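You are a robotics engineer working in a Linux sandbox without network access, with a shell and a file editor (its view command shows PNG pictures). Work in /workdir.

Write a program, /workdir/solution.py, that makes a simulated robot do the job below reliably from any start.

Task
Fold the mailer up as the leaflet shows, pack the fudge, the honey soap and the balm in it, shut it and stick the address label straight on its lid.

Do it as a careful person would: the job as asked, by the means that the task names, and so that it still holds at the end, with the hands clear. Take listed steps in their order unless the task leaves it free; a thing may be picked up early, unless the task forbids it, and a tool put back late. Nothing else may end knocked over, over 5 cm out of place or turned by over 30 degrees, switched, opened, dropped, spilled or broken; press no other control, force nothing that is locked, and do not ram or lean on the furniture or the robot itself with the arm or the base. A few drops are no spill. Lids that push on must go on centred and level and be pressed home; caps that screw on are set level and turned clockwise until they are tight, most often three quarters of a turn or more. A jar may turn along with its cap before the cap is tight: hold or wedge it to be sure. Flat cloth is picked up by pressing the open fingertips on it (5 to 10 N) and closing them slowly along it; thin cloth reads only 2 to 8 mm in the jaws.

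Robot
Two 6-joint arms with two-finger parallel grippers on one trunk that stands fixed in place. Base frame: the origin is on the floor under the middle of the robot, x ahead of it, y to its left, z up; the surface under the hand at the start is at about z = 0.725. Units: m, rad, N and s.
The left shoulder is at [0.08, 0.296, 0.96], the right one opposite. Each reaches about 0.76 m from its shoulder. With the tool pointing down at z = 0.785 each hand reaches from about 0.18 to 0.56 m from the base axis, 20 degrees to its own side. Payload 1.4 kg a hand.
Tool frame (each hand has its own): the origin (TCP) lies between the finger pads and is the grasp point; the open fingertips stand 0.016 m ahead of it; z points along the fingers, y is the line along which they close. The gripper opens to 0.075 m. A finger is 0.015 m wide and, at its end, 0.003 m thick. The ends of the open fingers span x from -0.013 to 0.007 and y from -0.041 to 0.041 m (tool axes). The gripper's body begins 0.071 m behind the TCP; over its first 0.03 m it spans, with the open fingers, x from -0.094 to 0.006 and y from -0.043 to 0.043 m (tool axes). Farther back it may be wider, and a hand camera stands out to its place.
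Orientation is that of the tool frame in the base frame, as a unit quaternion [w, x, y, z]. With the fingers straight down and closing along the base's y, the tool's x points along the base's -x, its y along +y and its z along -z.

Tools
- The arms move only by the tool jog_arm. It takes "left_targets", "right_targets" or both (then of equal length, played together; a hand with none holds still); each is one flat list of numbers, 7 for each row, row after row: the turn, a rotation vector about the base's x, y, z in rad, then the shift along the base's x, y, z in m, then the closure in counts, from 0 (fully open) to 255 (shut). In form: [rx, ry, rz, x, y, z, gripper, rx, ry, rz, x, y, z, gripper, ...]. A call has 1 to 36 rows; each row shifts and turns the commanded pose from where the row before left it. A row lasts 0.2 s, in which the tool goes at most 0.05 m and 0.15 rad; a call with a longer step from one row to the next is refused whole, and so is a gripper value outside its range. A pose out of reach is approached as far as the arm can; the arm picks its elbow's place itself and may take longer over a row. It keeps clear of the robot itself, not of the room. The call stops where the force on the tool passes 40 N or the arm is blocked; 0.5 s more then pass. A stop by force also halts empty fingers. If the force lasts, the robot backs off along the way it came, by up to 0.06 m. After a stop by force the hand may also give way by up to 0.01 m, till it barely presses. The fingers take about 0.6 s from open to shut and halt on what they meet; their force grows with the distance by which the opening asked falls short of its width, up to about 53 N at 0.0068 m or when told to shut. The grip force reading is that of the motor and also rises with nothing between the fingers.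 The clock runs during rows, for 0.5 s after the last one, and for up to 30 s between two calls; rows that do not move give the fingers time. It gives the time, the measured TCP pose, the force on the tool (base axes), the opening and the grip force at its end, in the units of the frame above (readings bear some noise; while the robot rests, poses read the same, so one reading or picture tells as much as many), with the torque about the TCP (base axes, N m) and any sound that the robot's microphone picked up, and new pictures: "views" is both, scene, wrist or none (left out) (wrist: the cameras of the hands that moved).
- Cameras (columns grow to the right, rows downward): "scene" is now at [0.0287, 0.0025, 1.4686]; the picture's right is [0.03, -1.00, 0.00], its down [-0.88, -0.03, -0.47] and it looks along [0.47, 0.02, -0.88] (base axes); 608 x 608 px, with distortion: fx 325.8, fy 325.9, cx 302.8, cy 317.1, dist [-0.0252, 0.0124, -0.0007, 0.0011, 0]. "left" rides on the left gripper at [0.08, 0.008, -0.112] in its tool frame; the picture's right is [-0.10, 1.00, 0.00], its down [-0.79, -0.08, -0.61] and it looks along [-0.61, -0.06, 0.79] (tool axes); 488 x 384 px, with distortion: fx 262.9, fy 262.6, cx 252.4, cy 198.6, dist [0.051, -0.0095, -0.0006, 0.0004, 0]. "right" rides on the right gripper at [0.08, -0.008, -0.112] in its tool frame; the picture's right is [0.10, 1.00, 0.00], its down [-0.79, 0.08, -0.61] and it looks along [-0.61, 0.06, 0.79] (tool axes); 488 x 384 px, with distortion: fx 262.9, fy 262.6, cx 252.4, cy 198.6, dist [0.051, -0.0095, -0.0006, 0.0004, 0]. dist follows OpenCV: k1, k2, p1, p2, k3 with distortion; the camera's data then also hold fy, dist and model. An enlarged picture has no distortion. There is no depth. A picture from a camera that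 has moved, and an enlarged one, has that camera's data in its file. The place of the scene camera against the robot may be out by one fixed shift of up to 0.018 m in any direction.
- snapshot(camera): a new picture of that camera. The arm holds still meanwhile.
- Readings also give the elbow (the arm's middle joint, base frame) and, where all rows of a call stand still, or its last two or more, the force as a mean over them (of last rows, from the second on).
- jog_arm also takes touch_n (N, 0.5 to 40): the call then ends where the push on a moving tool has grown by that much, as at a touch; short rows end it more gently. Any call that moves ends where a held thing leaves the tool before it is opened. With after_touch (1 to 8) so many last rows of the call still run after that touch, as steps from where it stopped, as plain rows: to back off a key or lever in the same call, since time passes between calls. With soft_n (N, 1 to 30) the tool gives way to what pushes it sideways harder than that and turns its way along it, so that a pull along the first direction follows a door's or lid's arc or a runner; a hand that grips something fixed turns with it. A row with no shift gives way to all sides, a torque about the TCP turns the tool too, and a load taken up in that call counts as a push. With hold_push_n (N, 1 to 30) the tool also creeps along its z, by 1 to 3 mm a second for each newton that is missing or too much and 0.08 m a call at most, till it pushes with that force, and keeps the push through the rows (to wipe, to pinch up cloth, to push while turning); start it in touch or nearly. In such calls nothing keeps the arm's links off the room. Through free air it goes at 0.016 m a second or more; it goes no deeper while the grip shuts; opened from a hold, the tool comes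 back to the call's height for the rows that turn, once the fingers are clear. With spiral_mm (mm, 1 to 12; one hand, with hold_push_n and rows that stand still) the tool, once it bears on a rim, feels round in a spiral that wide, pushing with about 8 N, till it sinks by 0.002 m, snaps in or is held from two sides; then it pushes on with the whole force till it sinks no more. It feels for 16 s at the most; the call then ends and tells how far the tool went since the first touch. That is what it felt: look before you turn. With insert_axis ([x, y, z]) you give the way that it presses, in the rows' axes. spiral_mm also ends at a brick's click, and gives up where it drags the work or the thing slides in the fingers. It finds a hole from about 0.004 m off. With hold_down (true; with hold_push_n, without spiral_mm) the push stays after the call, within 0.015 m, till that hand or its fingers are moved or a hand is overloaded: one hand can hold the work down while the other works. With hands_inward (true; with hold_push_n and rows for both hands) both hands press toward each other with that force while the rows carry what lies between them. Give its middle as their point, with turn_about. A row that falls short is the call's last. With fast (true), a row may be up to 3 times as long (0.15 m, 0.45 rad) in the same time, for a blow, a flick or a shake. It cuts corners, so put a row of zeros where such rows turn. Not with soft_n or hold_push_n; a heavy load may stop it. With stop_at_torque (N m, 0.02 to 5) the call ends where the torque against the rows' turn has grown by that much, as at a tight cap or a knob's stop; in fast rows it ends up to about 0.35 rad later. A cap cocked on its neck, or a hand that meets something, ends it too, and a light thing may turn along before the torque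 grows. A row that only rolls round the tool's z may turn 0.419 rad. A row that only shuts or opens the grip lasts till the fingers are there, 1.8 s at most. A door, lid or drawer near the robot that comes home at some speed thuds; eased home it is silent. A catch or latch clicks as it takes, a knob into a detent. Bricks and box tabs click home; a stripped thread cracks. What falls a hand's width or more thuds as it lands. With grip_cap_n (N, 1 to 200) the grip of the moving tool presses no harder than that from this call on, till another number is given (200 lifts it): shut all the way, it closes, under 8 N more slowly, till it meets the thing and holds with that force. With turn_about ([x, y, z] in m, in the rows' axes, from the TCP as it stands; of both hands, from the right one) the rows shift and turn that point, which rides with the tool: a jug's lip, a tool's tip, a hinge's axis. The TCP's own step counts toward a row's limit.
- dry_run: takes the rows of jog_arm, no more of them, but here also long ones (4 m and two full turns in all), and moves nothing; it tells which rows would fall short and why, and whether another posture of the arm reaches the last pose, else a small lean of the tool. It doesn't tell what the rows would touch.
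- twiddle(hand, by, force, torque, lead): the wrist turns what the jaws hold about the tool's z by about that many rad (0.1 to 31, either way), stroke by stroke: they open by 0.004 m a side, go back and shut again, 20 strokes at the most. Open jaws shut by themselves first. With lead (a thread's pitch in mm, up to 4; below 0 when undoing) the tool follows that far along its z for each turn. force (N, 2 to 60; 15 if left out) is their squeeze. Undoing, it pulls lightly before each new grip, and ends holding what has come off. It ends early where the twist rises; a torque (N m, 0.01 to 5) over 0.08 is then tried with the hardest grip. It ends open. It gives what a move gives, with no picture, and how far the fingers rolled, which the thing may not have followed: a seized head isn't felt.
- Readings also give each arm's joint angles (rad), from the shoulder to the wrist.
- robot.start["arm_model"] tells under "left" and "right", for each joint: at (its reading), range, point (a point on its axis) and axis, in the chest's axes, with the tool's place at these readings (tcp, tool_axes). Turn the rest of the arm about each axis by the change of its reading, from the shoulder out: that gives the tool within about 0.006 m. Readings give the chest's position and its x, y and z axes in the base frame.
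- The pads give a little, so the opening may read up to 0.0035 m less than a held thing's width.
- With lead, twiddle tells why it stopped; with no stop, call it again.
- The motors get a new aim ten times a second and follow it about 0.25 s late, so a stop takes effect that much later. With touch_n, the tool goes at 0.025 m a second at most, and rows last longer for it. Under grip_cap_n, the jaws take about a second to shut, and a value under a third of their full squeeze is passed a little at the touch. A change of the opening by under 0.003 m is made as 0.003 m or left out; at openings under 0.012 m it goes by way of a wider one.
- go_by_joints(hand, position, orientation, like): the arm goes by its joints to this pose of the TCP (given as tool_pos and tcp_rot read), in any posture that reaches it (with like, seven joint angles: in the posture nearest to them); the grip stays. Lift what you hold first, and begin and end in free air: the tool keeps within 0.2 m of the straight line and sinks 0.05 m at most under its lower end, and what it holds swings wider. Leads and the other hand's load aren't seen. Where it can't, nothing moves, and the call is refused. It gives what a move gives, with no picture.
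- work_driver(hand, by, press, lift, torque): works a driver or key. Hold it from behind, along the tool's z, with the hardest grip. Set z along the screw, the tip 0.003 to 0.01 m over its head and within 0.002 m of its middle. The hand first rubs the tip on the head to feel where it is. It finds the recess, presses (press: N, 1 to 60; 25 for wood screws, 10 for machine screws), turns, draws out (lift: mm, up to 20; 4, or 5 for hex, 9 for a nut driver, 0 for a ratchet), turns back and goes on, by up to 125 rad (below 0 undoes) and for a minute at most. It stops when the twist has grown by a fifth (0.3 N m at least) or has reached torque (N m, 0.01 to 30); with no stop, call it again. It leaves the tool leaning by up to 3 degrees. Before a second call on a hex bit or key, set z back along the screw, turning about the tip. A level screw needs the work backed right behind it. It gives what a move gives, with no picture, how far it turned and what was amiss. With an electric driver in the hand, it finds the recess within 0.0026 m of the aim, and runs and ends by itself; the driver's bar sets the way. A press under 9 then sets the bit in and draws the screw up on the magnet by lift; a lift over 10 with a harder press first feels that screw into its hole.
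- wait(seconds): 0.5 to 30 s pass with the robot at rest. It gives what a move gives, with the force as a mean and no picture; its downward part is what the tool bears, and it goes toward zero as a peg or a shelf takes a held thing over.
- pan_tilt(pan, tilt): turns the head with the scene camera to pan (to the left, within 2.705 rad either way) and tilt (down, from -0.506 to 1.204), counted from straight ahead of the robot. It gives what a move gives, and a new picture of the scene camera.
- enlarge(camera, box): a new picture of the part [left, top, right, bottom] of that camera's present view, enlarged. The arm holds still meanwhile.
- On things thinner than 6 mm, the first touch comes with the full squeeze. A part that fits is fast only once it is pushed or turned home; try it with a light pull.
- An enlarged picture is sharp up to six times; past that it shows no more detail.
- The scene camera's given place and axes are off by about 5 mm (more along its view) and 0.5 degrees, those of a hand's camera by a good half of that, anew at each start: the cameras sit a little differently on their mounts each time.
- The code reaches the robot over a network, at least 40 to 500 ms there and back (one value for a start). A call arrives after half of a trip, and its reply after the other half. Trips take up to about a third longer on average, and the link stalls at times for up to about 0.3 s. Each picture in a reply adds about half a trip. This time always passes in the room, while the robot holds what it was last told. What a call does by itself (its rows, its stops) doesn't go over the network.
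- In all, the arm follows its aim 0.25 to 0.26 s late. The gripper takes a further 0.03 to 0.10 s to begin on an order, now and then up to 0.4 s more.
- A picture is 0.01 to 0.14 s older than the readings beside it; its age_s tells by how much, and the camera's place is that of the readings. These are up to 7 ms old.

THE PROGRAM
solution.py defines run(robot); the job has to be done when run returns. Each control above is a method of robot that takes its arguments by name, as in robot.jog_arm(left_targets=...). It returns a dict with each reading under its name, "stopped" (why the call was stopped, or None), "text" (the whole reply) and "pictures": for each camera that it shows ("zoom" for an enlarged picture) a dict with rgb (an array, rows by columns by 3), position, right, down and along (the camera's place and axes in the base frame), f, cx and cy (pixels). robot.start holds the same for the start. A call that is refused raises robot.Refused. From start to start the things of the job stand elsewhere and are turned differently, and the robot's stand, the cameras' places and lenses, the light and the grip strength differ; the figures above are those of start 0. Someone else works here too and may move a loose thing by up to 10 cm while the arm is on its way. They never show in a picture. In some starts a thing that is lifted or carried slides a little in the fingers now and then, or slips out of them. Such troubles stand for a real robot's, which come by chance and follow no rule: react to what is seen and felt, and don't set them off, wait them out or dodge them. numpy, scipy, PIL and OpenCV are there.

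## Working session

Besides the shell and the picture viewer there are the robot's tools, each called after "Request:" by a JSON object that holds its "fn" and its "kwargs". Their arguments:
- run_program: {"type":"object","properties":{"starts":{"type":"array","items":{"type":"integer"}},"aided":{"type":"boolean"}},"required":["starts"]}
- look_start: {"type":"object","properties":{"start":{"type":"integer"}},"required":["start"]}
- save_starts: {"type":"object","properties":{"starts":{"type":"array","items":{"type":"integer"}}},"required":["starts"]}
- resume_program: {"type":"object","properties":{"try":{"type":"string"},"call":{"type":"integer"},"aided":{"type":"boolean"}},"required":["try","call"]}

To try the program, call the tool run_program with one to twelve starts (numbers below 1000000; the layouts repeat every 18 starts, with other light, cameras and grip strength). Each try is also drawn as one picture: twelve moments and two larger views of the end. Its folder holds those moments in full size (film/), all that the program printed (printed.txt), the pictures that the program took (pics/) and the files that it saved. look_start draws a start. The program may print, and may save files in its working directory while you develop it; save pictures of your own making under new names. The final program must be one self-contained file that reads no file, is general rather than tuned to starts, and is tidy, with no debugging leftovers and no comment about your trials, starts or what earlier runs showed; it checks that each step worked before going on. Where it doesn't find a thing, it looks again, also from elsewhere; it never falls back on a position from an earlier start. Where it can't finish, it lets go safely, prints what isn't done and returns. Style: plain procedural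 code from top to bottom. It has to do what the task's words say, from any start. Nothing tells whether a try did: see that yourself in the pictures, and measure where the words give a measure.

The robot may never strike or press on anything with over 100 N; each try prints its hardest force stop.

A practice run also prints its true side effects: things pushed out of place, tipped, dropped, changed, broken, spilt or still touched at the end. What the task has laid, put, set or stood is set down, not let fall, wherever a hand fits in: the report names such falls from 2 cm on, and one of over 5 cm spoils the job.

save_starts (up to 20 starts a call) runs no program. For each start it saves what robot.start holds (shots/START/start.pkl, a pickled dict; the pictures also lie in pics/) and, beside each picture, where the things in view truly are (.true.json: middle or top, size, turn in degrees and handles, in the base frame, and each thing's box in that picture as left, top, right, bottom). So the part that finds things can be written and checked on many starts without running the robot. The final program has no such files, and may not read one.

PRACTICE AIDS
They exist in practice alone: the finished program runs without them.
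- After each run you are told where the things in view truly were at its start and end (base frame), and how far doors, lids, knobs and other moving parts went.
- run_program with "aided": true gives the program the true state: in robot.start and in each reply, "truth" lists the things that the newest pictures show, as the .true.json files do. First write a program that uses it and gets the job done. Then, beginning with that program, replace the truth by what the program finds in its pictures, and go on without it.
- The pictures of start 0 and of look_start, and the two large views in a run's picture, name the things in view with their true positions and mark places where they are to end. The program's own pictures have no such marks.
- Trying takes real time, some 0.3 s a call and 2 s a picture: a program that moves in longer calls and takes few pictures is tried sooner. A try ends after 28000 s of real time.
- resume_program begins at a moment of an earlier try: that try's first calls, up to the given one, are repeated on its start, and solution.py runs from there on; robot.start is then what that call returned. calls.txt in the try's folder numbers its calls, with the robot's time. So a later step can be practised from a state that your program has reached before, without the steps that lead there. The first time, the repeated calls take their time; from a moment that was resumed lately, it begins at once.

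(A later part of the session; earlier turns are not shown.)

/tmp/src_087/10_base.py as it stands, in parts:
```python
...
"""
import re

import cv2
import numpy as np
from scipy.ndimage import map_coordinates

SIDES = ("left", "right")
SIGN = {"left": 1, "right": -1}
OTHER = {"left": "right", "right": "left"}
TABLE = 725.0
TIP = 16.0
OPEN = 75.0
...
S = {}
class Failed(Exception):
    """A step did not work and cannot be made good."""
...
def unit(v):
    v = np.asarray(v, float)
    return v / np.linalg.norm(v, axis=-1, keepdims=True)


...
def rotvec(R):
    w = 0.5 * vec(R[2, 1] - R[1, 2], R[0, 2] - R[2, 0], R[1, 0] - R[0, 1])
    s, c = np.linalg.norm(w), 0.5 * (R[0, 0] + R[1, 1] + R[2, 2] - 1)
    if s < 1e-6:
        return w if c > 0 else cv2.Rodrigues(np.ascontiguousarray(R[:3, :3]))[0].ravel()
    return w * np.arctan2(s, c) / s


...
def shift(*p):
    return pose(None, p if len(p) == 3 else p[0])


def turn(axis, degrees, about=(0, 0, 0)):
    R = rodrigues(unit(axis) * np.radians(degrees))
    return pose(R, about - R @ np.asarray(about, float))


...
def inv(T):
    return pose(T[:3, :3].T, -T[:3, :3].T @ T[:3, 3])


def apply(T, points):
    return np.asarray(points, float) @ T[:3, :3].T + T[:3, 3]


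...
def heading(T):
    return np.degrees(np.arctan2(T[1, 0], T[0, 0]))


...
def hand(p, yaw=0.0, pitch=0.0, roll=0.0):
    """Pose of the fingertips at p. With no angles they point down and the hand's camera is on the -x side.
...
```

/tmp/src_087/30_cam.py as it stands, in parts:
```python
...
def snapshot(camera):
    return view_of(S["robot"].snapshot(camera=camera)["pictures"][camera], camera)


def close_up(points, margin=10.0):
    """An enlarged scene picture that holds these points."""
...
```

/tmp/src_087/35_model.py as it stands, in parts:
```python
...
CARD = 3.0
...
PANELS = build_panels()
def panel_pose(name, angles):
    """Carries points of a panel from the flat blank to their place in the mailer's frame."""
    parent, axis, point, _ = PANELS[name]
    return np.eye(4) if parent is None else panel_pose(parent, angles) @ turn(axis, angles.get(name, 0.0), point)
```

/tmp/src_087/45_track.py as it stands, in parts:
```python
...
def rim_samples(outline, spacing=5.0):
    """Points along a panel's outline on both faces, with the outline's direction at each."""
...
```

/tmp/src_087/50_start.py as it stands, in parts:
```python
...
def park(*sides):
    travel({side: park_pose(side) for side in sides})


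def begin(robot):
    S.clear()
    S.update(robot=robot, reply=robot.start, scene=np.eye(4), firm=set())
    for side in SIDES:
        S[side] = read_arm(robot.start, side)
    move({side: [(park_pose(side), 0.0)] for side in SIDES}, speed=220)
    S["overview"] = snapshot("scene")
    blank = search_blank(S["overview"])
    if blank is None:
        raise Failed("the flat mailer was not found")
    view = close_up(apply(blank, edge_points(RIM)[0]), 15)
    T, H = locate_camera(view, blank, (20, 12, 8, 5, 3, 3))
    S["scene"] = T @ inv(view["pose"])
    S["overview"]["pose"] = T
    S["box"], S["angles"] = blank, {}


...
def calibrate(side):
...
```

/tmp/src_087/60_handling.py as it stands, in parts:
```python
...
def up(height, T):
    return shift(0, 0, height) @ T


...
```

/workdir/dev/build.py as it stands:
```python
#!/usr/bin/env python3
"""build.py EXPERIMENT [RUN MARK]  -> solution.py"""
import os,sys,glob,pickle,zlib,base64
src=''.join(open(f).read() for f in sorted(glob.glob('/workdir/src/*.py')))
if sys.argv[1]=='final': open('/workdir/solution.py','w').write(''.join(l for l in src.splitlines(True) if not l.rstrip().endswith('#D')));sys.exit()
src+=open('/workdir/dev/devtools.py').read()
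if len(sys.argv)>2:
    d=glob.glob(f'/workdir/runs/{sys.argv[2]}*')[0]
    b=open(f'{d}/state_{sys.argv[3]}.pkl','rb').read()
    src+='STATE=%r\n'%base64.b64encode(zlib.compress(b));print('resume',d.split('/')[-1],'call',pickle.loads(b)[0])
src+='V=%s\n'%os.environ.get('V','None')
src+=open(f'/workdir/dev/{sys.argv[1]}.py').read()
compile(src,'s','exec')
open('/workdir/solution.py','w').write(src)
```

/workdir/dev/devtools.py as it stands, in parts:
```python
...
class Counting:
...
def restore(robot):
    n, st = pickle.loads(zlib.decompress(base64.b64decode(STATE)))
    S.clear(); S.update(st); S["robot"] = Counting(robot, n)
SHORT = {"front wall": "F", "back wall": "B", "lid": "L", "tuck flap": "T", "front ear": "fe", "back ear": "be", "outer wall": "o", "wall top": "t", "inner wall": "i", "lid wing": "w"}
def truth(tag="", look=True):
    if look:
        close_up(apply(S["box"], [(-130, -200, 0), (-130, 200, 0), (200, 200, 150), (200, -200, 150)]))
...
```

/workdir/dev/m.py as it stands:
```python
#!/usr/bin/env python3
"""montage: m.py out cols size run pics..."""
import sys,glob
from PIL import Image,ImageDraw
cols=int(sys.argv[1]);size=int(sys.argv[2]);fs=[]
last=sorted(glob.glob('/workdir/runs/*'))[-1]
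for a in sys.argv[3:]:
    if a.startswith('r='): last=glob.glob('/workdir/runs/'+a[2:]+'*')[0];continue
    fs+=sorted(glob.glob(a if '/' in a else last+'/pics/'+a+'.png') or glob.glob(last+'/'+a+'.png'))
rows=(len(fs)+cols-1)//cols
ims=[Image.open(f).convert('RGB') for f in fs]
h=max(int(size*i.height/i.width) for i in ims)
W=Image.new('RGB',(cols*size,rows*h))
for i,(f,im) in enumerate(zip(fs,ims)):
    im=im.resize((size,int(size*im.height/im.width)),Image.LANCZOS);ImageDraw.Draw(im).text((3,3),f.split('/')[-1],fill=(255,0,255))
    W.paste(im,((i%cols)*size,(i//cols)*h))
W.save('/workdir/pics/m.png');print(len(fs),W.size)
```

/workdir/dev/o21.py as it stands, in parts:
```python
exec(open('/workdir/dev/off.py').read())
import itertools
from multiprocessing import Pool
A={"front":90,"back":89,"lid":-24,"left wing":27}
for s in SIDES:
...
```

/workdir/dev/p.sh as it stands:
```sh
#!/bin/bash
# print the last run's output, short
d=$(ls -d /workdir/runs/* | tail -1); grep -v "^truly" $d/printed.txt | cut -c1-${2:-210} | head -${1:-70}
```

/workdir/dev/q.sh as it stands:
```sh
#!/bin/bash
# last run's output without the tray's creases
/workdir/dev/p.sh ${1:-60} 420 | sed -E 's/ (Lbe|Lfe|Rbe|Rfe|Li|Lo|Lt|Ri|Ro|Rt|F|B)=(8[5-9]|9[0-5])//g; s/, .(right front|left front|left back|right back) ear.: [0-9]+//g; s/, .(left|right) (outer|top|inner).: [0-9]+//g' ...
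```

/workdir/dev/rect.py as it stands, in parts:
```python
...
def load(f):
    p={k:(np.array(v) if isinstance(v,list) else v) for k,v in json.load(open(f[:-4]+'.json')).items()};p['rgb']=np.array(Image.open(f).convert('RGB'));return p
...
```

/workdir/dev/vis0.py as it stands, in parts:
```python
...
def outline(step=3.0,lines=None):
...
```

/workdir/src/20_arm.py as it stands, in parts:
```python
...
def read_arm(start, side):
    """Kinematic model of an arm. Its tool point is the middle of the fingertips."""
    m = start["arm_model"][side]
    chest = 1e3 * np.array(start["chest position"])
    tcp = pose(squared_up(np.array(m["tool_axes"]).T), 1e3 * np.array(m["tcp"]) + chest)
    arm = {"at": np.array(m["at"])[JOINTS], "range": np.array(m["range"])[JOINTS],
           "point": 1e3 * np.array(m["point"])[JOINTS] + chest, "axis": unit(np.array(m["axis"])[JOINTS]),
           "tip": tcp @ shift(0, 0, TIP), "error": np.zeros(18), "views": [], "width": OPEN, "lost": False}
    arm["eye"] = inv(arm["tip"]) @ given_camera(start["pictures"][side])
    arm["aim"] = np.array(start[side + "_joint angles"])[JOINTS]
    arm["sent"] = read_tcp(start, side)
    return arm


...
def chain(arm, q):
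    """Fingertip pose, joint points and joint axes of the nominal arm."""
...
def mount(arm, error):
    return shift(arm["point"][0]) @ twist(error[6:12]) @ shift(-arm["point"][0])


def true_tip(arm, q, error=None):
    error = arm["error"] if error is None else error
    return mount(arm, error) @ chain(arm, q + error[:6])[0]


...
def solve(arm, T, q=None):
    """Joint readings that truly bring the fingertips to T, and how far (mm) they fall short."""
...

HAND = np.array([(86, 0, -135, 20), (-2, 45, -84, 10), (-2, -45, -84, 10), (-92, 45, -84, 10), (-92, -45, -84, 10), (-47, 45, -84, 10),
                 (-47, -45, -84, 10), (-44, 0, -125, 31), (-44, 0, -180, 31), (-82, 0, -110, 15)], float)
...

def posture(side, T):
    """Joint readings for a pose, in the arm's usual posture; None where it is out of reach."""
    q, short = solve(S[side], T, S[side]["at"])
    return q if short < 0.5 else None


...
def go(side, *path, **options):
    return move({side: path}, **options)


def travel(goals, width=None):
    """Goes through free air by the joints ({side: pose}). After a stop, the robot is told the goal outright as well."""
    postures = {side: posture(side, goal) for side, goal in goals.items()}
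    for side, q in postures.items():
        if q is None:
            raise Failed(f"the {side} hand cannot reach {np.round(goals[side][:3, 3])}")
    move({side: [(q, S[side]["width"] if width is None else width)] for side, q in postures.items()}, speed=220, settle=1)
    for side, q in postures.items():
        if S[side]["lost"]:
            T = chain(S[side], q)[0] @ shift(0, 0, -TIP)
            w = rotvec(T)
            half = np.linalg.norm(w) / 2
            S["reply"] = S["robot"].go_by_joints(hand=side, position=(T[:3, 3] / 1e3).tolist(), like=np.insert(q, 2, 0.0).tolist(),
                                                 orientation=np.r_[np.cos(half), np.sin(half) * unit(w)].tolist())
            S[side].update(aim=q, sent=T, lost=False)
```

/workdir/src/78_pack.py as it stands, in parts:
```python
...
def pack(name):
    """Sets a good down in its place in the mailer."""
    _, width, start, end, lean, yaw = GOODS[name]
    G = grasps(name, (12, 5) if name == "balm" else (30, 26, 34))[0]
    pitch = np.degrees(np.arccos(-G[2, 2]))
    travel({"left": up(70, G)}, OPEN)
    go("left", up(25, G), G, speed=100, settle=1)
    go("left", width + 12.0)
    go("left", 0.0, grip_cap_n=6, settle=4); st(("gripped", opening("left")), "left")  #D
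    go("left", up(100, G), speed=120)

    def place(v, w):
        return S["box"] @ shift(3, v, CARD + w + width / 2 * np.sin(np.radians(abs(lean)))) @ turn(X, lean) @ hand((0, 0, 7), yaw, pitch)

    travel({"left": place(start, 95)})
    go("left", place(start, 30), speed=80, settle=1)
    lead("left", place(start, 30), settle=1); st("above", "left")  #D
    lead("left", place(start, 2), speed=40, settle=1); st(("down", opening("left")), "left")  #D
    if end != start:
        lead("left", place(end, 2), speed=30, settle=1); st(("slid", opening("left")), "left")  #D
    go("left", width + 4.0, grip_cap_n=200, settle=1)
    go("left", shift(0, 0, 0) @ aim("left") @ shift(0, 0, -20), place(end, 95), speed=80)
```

View /workdir/pics/m.png

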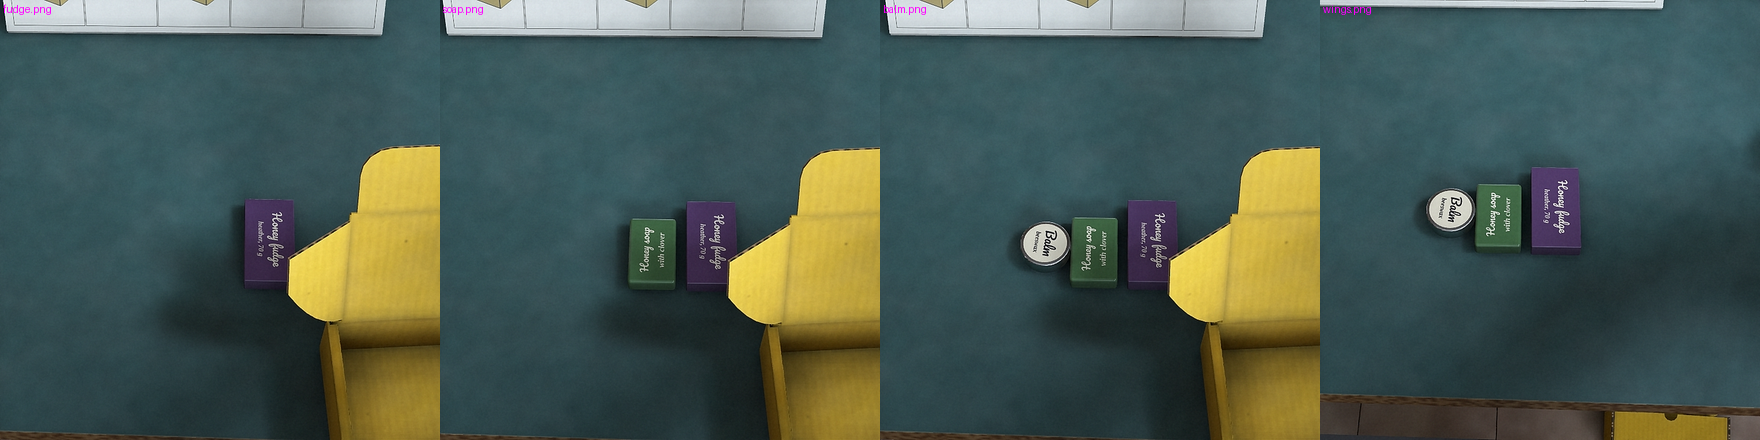

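```bash
cd /workdir; python - <<'E'
s=open('src/20_arm.py').read()
a=s.index("HAND = np.array("); b=s.index("def posture(")
s=s[:a]+s[b:]
a=s.index("def travel(")
s=s[:a].rstrip()+"\n"
s=s.replace('"width": OPEN, "lost": False}','"width": OPEN, "lost": False, "load": []}')
open('src/20_arm.py','w').write(s)
s=open('src/10_base.py').read()
s=s.replace("import re\n","import itertools\nimport re\n").replace("from scipy.ndimage import map_coordinates\n","from scipy.ndimage import map_coordinates\nfrom scipy.spatial import cKDTree\n")
open('src/10_base.py','w').write(s)
E
cat > src/48_route.py <<'E'


# ---------------------------------------------------------------- keeping clear of things

BODY = np.array([(86, 0, -135, 20), *[(x, y, -86, 12) for x in (-4, -33, -62, -90) for y in (-43, 0, 43)], (-44, 0, -125, 31),
                 (-44, 0, -152, 31), (-44, 0, -180, 31), (-82, 0, -110, 15), (15, 0, -138, 8), (50, 0, -136, 8)], float)
FINGER = np.array([(1, 2, -5, 6), (-5, 3, -19, 11), (-3, 5, -38, 10), (-25, 5, -40, 13), (-4, 9, -60, 12), (-28, 9, -60, 14), (-52, 9, -64, 14)], float)
DETOURS = sorted(itertools.product((0, -70, -140), (0, 70, 140, -70), (0, 60, 120, 200)), key=np.linalg.norm)


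def bulk(side, q, width):
    """Middles and radii of balls that fill camera, hand, fingers, load, wrist and forearm, in this order."""
    T, points, axes = chain(S[side], q)
    finger = FINGER + (0, width / 2, 0, 0)
    balls = np.vstack([BODY, finger, finger * (1, -1, 1, 1), *S[side]["load"]])
    wrist = apply(T, (-44, 0, -183)) - 45 * axes[4]
    arm = [wrist, (wrist + points[3]) / 2, *np.linspace(points[3], points[2], 6)]
    return np.vstack([apply(T, balls[:, :3]), arm]), np.r_[balls[:, 3], [39] * len(arm)]


def ease(side, q):
    """How comfortable a posture is: the least of the degrees left in the joints and the millimetres to trunk and table."""
    low, high = S[side]["range"].T
    p, r = bulk(side, q, 0.0)
    solid = np.r_[:len(BODY), -8:0]
    p, r = p[solid], r[solid]
    trunk = np.hypot(np.maximum(p[:, 0] - 151, 0), np.maximum(np.abs(p[:, 2] - 827) - 20, 0)) - r - np.r_[26, [10] * (len(BODY) - 1), [0] * 8]
    return min(np.degrees(np.minimum(q - low, high - q)).min(), trunk.min(), (p[:, 2] - r).min() - TABLE - 3)


def leeway(side, T):
    q = posture(side, T)
    return -100.0 if q is None else ease(side, q)


def block(T, length, width, height):
    """Points that fill a block standing on T."""
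    return apply(T, list(itertools.product(*(np.linspace(a, b, int((b - a) / 14) + 2) for a, b in
                                             ((-length / 2, length / 2), (-width / 2, width / 2), (0, height))))))


def panel_points(outline):
    grid = itertools.product(*(np.arange(a + 7, b, 14) for a, b in zip(outline.min(0), outline.max(0))))
    inner = [(u, v, CARD / 2) for u, v in grid if cv2.pointPolygonTest(outline.astype(np.float32), (float(u), float(v)), False) > 0]
    return np.vstack([*inner, rim_samples(outline, 9.0)[0]] if inner else [rim_samples(outline, 9.0)[0]])


SHEETS = {name: panel_points(panel[3]) for name, panel in PANELS.items()}


def mailer_points(box, angles):
    return np.vstack([apply(box @ panel_pose(name, angles), SHEETS[name]) for name in PANELS])


def obstacles():
    return cKDTree(np.vstack([mailer_points(S["box"], S["angles"]), *S["things"].values()]))


def room(side, q, width, tree):
    """How far (mm) the arm keeps from these obstacles and from the other arm."""
    arm, other = S[side], OTHER[side]
    p, r = bulk(side, q + arm["error"][:6], width)
    p = apply(mount(arm, arm["error"]), p)
    p2, r2 = bulk(other, S[other]["aim"], S[other]["width"])
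    apart = np.linalg.norm(bulk(side, q, width)[0][:, None] - p2, axis=2) - r[:, None] - r2
    return min((tree.query(p)[0] - r).min(), apart.min() - 5, p[:, 2].min() - TABLE)


def route(side, goal, width):
    """Postures that lead to the goal posture clear of everything, by the smallest detour that does."""
    arm, tree = S[side], obstacles()

    def margin(q):
        return min(room(side, q, width, tree), ease(side, q) + 18)

    def worst(stops, bar):
        least = np.inf
        for a, b in zip(stops, stops[1:]):
            for s in np.linspace(0, 1, int(np.abs(b - a).max() / 0.05) + 3)[1:]:
                least = min(least, margin(a + s * (b - a)))
                if least < bar:
                    return least
        return least

    wanted, best = min(22, margin(arm["aim"]) - 3, margin(goal) - 3), (-np.inf, None)
    for (x, y, z), shares in itertools.product(DETOURS, ((0.5,), (0, 1), (0.75,), (0.25,))):
        by = [arm["aim"] + s * (goal - arm["aim"]) for s in shares]
        stops = [solve(arm, shift(x, SIGN[side] * y, z) @ true_tip(arm, q), q)[0] for q in by] + [goal]
        best = max(best, (worst([arm["aim"], *stops], best[0]), stops), key=lambda found: found[0])
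        if best[0] >= wanted:
            break
    if (x, y, z) != (0, 0, 0): print("   detour", side, (x, y, z), shares, round(best[0]), round(wanted))  #D
    if best[0] < min(0, wanted - 5):
        raise Failed(f"the {side} hand finds no free way")
    return best[1]


def travel(goals, width=None):
    """Takes each hand ({side: pose}) through free air. After a stop, the robot is told the goal outright as well."""
    for side, goal in goals.items():
        arm, q = S[side], posture(side, goal)
        if q is None:
            raise Failed(f"the {side} hand cannot reach {np.round(goal[:3, 3])}")
        wide = arm["width"] if width is None else width
        go(side, *[(stop, wide) for stop in route(side, q, max(wide, arm["width"]))], speed=220, settle=1)
        if arm["lost"]:
            T = chain(arm, q)[0] @ shift(0, 0, -TIP)
            w = rotvec(T)
            half = np.linalg.norm(w) / 2
            S["reply"] = S["robot"].go_by_joints(hand=side, position=(T[:3, 3] / 1e3).tolist(), like=np.insert(q, 2, 0.0).tolist(),
                                                 orientation=np.r_[np.cos(half), np.sin(half) * unit(w)].tolist())
            arm.update(aim=q, sent=T, lost=False)
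E
python - <<'E'
s=open('/workdir/src/50_start.py').read()
s=s.replace("firm=set())","firm=set(), things={})")
open('/workdir/src/50_start.py','w').write(s)
s=open('/workdir/dev/devtools.py').read()
s=s.replace('S["robot"] = Counting(robot, n)\n','S["robot"] = Counting(robot, n)\n    S.setdefault("things", {}); S.setdefault("firm", set())\n    for sd in SIDES: S[sd].setdefault("load", []); S[sd].setdefault("lost", False)\n')
open('/workdir/dev/devtools.py','w').write(s)
s=open('/workdir/src/78_pack.py').read()
s=s.replace('''    go("left", up(100, G), speed=120)
''','''    go("left", up(100, G), speed=120)
    S["left"]["load"] = [(*apply(inv(G), apply(S["goods"][name], (x * (length - width) / 2, 0, 9))), width / 2 + 5) for x in (-1, 1)]
''').replace("_, width, start","length, width, start").replace('''    go("left", width + 4.0,''','''    S["left"]["load"] = []
    go("left", width + 4.0,''')
open('/workdir/src/78_pack.py','w').write(s)
E
python dev/build.py y4 077 rside
```

```text
resume 077_start0 call 405
```

Request:
{"fn": "resume_program", "kwargs": {"try": "077_start0", "call": 405, "aided": true}}

```text
start 0: the program ran to its end; ended at 907 s after 244 calls; force stops 1, the hardest at 48 N; side effects: none; picture: runs/093_start0/film.png
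truly, at the start (base frame, m): mailer middle [0.406, -0.031, 0.726], turned -90.0 degrees; fudge middle [0.55, 0.192, 0.734], turned 158.0 degrees; mailer inside top [0.41, -0.031, 0.728], turned -90.0 degrees; honey soap middle [0.38, 0.367, 0.734], turned -55.0 degrees; balm middle [0.502, 0.295, 0.734], turned 175.0 degrees; address label middle [0.464, -0.336, 0.8], turned -123.0 degrees; mailer left inner wall middle [0.405, 0.164, 0.726], turned to 0.0 degrees (shut 90.0, open 0.0); mailer left wall top middle [0.405, 0.129, 0.726], turned to 0.0 degrees (shut 90.0, open 0.0); mailer left outer wall middle [0.406, 0.094, 0.726], turned to -0.0 degrees (shut 90.0, open 0.0); label feeder middle [0.498, -0.358, 0.762], turned -123.0 degrees; mailer left front ear middle [0.319, 0.084, 0.726], turned to -0.0 degrees (shut 90.0, open 0.0); mailer left back ear middle [0.492, 0.085, 0.726], turned to 0.0 degrees (shut 90.0, open 0.0); mailer left lid wing middle [0.58, 0.075, 0.726], turned to 0.0 degrees (shut 90.0, open 0.0); mailer front wall middle [0.318, -0.031, 0.726], turned to 0.0 degrees (shut 90.0, open 0.0); mailer right inner wall middle [0.406, -0.225, 0.726], turned to 0.0 degrees (shut 90.0, open 0.0); mailer back wall middle [0.494, -0.03, 0.726], turned to -0.0 degrees (shut 90.0, open 0.0)
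truly, at the end (base frame, m): mailer middle [0.379, -0.018, 0.726], turned -93.0 degrees; fudge middle [0.386, -0.07, 0.737], turned 177.0 degrees; honey soap middle [0.383, -0.013, 0.737], turned -3.0 degrees; balm middle [0.388, 0.035, 0.737], turned 172.0 degrees; address label middle [0.464, -0.336, 0.8], turned -123.0 degrees; label feeder middle [0.498, -0.358, 0.762], turned -123.0 degrees; mailer right wall top middle [0.374, -0.108, 0.789], turned to 91.0 degrees (shut 90.0, open 0.0); mailer right lid wing middle [0.372, -0.098, 0.782], turned to 94.4 degrees (shut 90.0, open 0.0); mailer right outer wall middle [0.374, -0.112, 0.758], turned to 89.6 degrees (shut 90.0, open 0.0)
truly, parts that move: mailer left inner wall turns from 90 (shut) to 0 (open) degrees: 0 at the start, 0 to 94.9 on the way, 94.9 at the end; mailer left wall top turns from 90 (shut) to 0 (open) degrees: 0 at the start, 0 to 87.8 on the way, 84.4 at the end; mailer left outer wall turns from 90 (shut) to 0 (open) degrees: -0 at the start, -0 to 90.4 on the way, 89.6 at the end; mailer left front ear turns from 90 (shut) to 0 (open) degrees: -0 at the start, -0 to 89.5 on the way, 89.5 at the end; mailer left back ear turns from 90 (shut) to 0 (open) degrees: 0 at the start, 0 to 0 on the way, 0 at the end; mailer left lid wing turns from 90 (shut) to 0 (open) degrees: 0 at the start, 0 to 161.5 on the way, 94.8 at the end; mailer front wall turns from 90 (shut) to 0 (open) degrees: 0 at the start, 0 to 90.5 on the way, 89.9 at the end; mailer right inner wall turns from 90 (shut) to 0 (open) degrees: 0 at the start, 0 to 88.3 on the way, 88.3 at the end
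-19, 726],-94,0 F=90 Li=95 Lw=95 Lo=90 Lt=84 L=49 Ri=88 Rw=94 Rt=91 T=88
47.300000000000004
   (51, 92) R [-28.3  -9.8 113.2] aim[-23.6  -8.1 113.2] F[1.  0.9 2.9] T 614  box[372, -19, 726],-94,0 F=90 Li=95 Lw=95 Lo=90 Lt=84 L=49 Ri=88 Rw=94 Rt=91 T=102
43.3
   (52, 103) R [-22.7  -8.6 109.3] aim[-19.   -6.6 110.8] F[-0.4 -0.7  1.6] T 618  box[378, -18, 726],-94,0 F=90 Li=95 Lw=95 Lo=90 Lt=84 L=52 Ri=88 Rw=94 Rt=91 T=112
37.6
   (54, 114) R [-23.4  -8.4 106.6] aim[-19.2  -6.  108.3] F[0.9 2.6 1.4] T 620  box[378, -18, 726],-94,0 F=90 Li=95 Lw=95 Lo=90 Lt=84 L=54 Ri=88 Rw=94 Rt=91 T=118
33.8
   (62, 116) R [-24.9  -5.7  96.8] aim[-23.8  -5.7  97.3] F[ 1.1  1.9 -0.3] T 622  box[383, -17, 726],-94,0 F=90 Li=95 Lw=95 Lt=84 L=61 Ri=88 Rw=94 Ro=90 Rt=91 T=118
33.8
   (71, 112) R [-28.8  -6.7  84.5] aim[-31.1  -7.9  81.9] F[-1.   0.3  3. ] T 624  box[383, -17, 726],-94,0 F=90 Li=95 Lw=95 Lt=84 L=68 Ri=88 Rw=94 Ro=90 Rt=91 T=116
33.8
MARK entered call 625 t 866.6
   (73, 18, 43.0) R [-33.8  -5.1  84.1] aim[-41.3  -9.4  79.7] F[2.8 2.5 1.1] T 627  box[384, -17, 726],-94,0 F=90 Li=95 Lw=95 Lt=84 L=70 Ri=88 Rw=94 Ro=90 Rt=91 T=104
   (76, 12, 48.0) R [-41.1  -7.5  81. ] aim[-50.9 -12.3  76.2] F[-0.7 -0.5  2.2] T 629  box[380, -18, 726],-93,0 F=90 Li=95 Lw=95 Lt=84 L=74 Ri=88 Rw=94 Ro=90 Rt=91 T=102
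   (83, 8, 50.0) R [-43.3  -8.5  75.1] aim[-56.  -12.8  67.6] F[-0.1  0.1 10.9] T 631  box[379, -18, 726],-93,0 F=90 Li=95 Lw=95 Lt=84 L=78 Ri=88 Rw=94 Ro=90 Rt=91 T=100
   (90, 5, 50.0) R [-45.8 -10.1  69.9] aim[-60.  -12.3  56.6] F[-5.9 -3.7 29.7] T 633  box[379, -18, 726],-93,0 F=90 Li=95 Lw=95 Lt=84 L=79 Ri=88 Rw=95 Ro=90 Rt=91 T=99
   [stop] 634 stopped in row 2 (right hand): the force on the tool passed its limit at 48 N (the readings are from after the stop); the commanded pose is now the me
   (92, 5, 50.0) R [-42.7  -8.5  75.2] aim[-42.7  -8.5  75.2] F[-4.7 -2.1 17.9] T 635  box[379, -18, 726],-93,0 F=90 Li=95 Lw=95 Lt=84 L=80 Ri=88 Rw=96 Ro=90 Rt=91 T=98
MARK pressed call 636 t 874.0
   held R [-42.4  -8.8  74.8] aim[-42.7  -8.5  75.2] F[-3.4 -1.5 16.8] T 638  box[379, -18, 726],-93,0 F=90 Li=95 Lw=95 Lt=84 L=80 Ri=88 Rw=96 Ro=90 Rt=91 T=97
   free R [-45.4 -11.5 136.1] aim[-42.4  -8.8 144.8] F[ 1.8  0.7 -2.4] T 641  box[379, -18, 726],-93,0 F=90 Li=95 Lw=95 Lo=90 Lt=84 L=75 Ri=88 Rw=94 Rt=91 T=100
   detour right (0, 70, 0) (0, 1) 23 22
T 646  box[379, -18, 726],-93,0 Rw=94 Ro=90 Rt=91
T 648  box[379, -18, 726],-93,0 Rw=94 Ro=90 Rt=91
MARK shut call 648 t 906.2
```

```bash
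cd /workdir; dev/q.sh 200 170 | grep -E "fudge|detour|SHORT|stop|MARK|slid|down|^T|SEEN" | head -50; python dev/m.py 4 460 balm wings pressed done
```

```text
  SEEN  [430.6  12.2] 1.2 {'left wing': 30, 'back': 90, 'lid': -25, 'front': 90}
T 407  box[410, 14, 726],-89,0 Lw=27
    fudge [ 48.6 426.3   9. ] 59 0    soap [-21.9 353.8   9. ] -56 0    balm [ 98.5 279.2   9. ] -6 0
   detour left (0, 70, 120) (0, 1) 24 21
   ('down', 47.9) L [  3.1 -49.1  15.6] aim[  6.2 -49.8  16.4] F[-1.3  1.3  0. ] T 420  box[410, 14, 726],-89,0 L=-24
   detour left (0, 0, 60) (0.25,) 30 22
    fudge [ 10.3 -49.9  12. ] 1 0    soap [-21.3 353.9   9. ] -56 0    balm [ 99.  279.1   9. ] -6 0
   detour left (-70, 0, 60) (0.5,) 26 22
   ('down', 44.8) L [ 2.2  4.8 12.3] aim[ 4.2  3.9 11.1] F[ 0.8 -0.1  1.7] T 438  box[410, 14, 726],-89,0 Lw=27 L=-24
   detour left (0, 0, 60) (0.25,) 30 22
    fudge [ 10.  -51.5  12. ] 1 0    soap [ 2.4  4.7 12. ] 1 0    balm [ 99.2 279.4   9. ] -6 0
   detour left (0, 70, 60) (0, 1) 24 22
   ('down', 47.9) L [ 2.7 55.6 12.4] aim[ 2.8 56.7 10.3] F[0.1 0.2 1.7] T 456  box[410, 13, 726],-88,0 Lw=27 L=-24
   ('slid', 47.9) L [ 3.2 48.8 10.5] aim[ 3.1 50.6  9.9] F[ 4.3 -1.7  1.7] T 458  box[410, 13, 726],-88,0 Lw=27 L=-24
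   detour left (-70, 0, 0) (0, 1) 30 22
    fudge [ 10.  -51.5  12. ] 1 0    soap [ 2.4  4.7 12. ] 1 0    balm [ 4.6 52.7 12. ] -4 0
MARK packed call 464 t 667.2
  SEEN  [430.7  10.6] 1.5 {'left wing': 31, 'back': 90, 'lid': -25, 'front': 90}
   [SHORT] 482 right row 4 (row 4: the arm would meet the other arm; short by 0.006 m and 0.0 rad)
  SEEN  [431.7  10.3] 1.5 {'left wing': 31, 'back': 90, 'lid': -20, 'front': 90, 'tuck': 77}
T 497  box[411, 12, 726],-88,0 Lw=27 L=-22
    fudge [ 10.  -51.1  12. ] 0 0    soap [ 2.6  5.1 12. ] 0 0    balm [ 4.9 53.1 12. ] -5 0
   [SHORT] 508 left  row 2 (row 2: the arm would meet the robot's body; short by 0.005 m and 0.017 rad)
  SEEN  [386.5  41.2] 0.8 {'left wing': 31, 'back': 90, 'lid': -20, 'front': 90, 'tuck': 79}
  SEEN  [387.3  40.4] -0.0 {'left wing': 32, 'back': 90, 'lid': -18, 'front': 90, 'tuck': 84, 'right wing': 90}
T 539  box[366, 42, 726],-90,0 Lw=27 L=-18 T=79
    fudge [  8.8 -51.3  12. ] 1 0    soap [ 2.2  4.6 12. ] 1 0    balm [ 4.8 52.7 12. ] -4 0
  SEEN  [397.2 -19. ] -0.2 {'left wing': 31, 'back': 90, 'lid': -18, 'front': 90, 'tuck': 95, 'right wing': 92}
  SEEN  [398.1 -21.3] -0.4 {'left wing': 96, 'back': 90, 'lid': -15, 'front': 90, 'tuck': 100, 'right wing': 92}
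T 581  box[377, -18, 726],-90,0 Lt=84 L=-16 Rw=94 T=79
    fudge [  9.6 -51.4  12. ] 0 0    soap [ 3.2  5.5 12. ] 0 0    balm [ 5.  52.6 12. ] -5 0
MARK wings call 588 t 831.6
MARK entered call 625 t 866.6
   [stop] 634 stopped in row 2 (right hand): the force on the tool passed its limit at 48 N (the readings are from after the stop); the commanded pose is now the me
MARK pressed call 636 t 874.0
   detour right (0, 70, 0) (0, 1) 23 22
T 646  box[379, -18, 726],-93,0 Rw=94
T 648  box[379, -18, 726],-93,0 Rw=94
MARK shut call 648 t 906.2
4 (1840, 460)
```

View /workdir/pics/m.png

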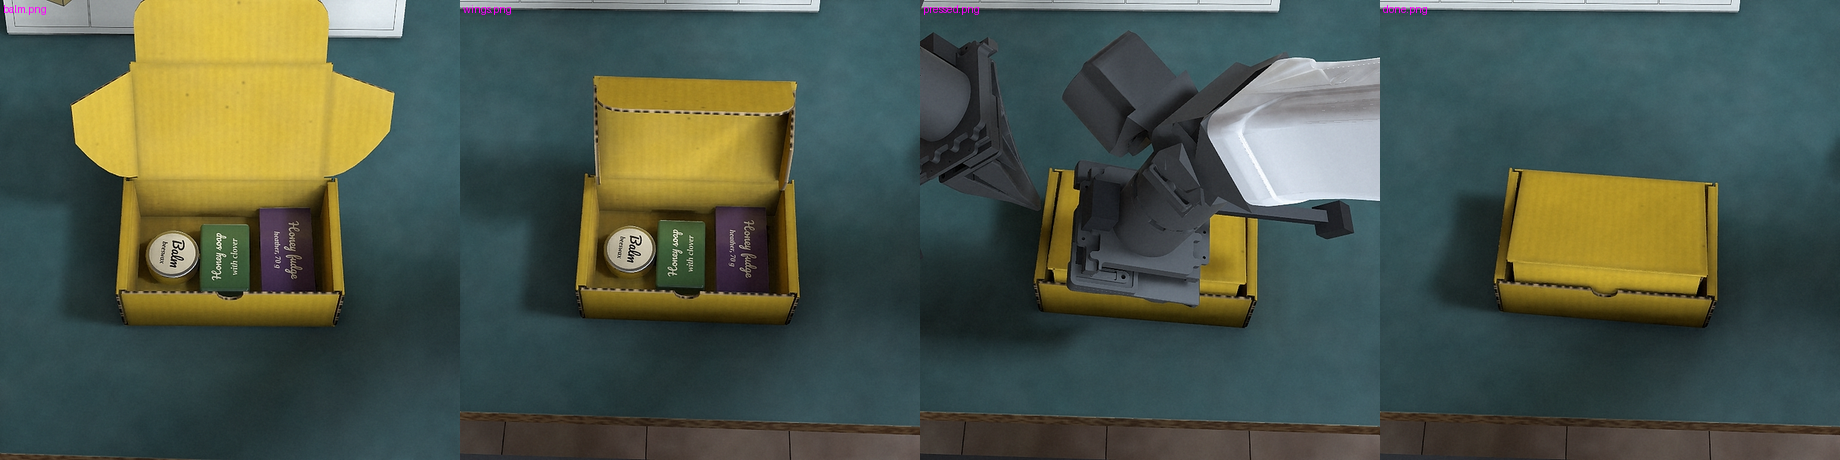

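```bash
cd /workdir
python - <<'E'
import json,glob
for k in range(18):
    t=json.load(open(f'shots/{k}/pics/000_scene.true.json'))
    t=t if isinstance(t,list) else t.get('things',t)
    print(k,[ (x['name'],x['centre'][2]) for x in t if x['name'] in('mailer','label feeder','address label')], [x['name'] for x in t if not x['name'].startswith('mailer')] if k==0 else '')
E
cat > dev/s1.py <<'E'
def small(v):
    return {k: (x.astype(np.uint8) if k == "rgb" else x) for k, x in v.items() if k != "yellow"}
def run(robot):
    robot = Counting(robot, 0)
    robot.truth.update({t["name"]: t for t in robot.start.get("truth", [])})
    begin(robot)
    out = {"overview": small(S["overview"])}
    for s in SIDES: calibrate(s)
    snapshot("scene")
    T = robot.truth; m = T["mailer"]
    F = S["box"] @ inv(shift(1e3 * m["centre"][0], 1e3 * m["centre"][1], TABLE) @ turn(Z, m["yaw"] + 90))
    print("seen-true", (S["box"][:2, 3] - 1e3 * np.array(m["centre"][:2])), round(heading(F), 1), "mounts", S["left"]["error"][9:12], S["right"]["error"][9:12])
    out["F"] = F
    for n in ("fudge", "honey soap", "balm", "address label"):
        if n not in T: print("no truth", n); continue
        P = F @ shift(1e3 * np.array(T[n]["centre"])) @ turn(Z, T[n]["yaw"])
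        out[n] = P
        out[n + " zoom"] = small(close_up(apply(P, [(x, y, 0) for x in (-70, 70) for y in (-70, 70)]), 5))
        side = "right" if n == "address label" else "left"
        for far in (75,):
            for yaw, pitch in itertools.product((heading(P) + 90 * (side == "right"), heading(P) + 180, 0), (30, 15, 0)):
                G = up(far, hand(P[:3, 3], yaw, pitch))
                if leeway(side, G) > 2:
                    travel({side: G}, OPEN); out[n + " wrist"] = small(snapshot(side)); break
    park(*SIDES)
    out["S"] = {k: v for k, v in S.items() if k not in ("robot", "reply", "overview")}
    out["truth"] = T
    pickle.dump(out, open("survey.pkl", "wb"))
E
python dev/build.py s1
```

```text
0 [('mailer', 0.726), ('address label', 0.8), ('label feeder', 0.762)] ['fudge', 'honey soap', 'balm', 'address label', 'label feeder']
1 [('mailer', 0.726), ('address label', 0.8)] 
2 [('mailer', 0.726), ('address label', 0.8)] 
3 [('mailer', 0.726), ('address label', 0.8)] 
4 [('mailer', 0.726), ('address label', 0.8)] 
5 [('mailer', 0.726), ('address label', 0.8)] 
6 [('mailer', 0.726), ('address label', 0.8)] 
7 [('mailer', 0.726), ('address label', 0.8)] 
8 [('mailer', 0.726), ('address label', 0.8)] 
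9 [('mailer', 0.726), ('address label', 0.8)] 
10 [('mailer', 0.726), ('address label', 0.8)] 
11 [('mailer', 0.726), ('address label', 0.8)] 
12 [('mailer', 0.726), ('address label', 0.8)] 
13 [('mailer', 0.726), ('address label', 0.8)] 
14 [('mailer', 0.726), ('address label', 0.8)] 
15 [('mailer', 0.726), ('address label', 0.8)] 
16 [('mailer', 0.726), ('address label', 0.8)] 
17 [('mailer', 0.726), ('address label', 0.8)] 
```

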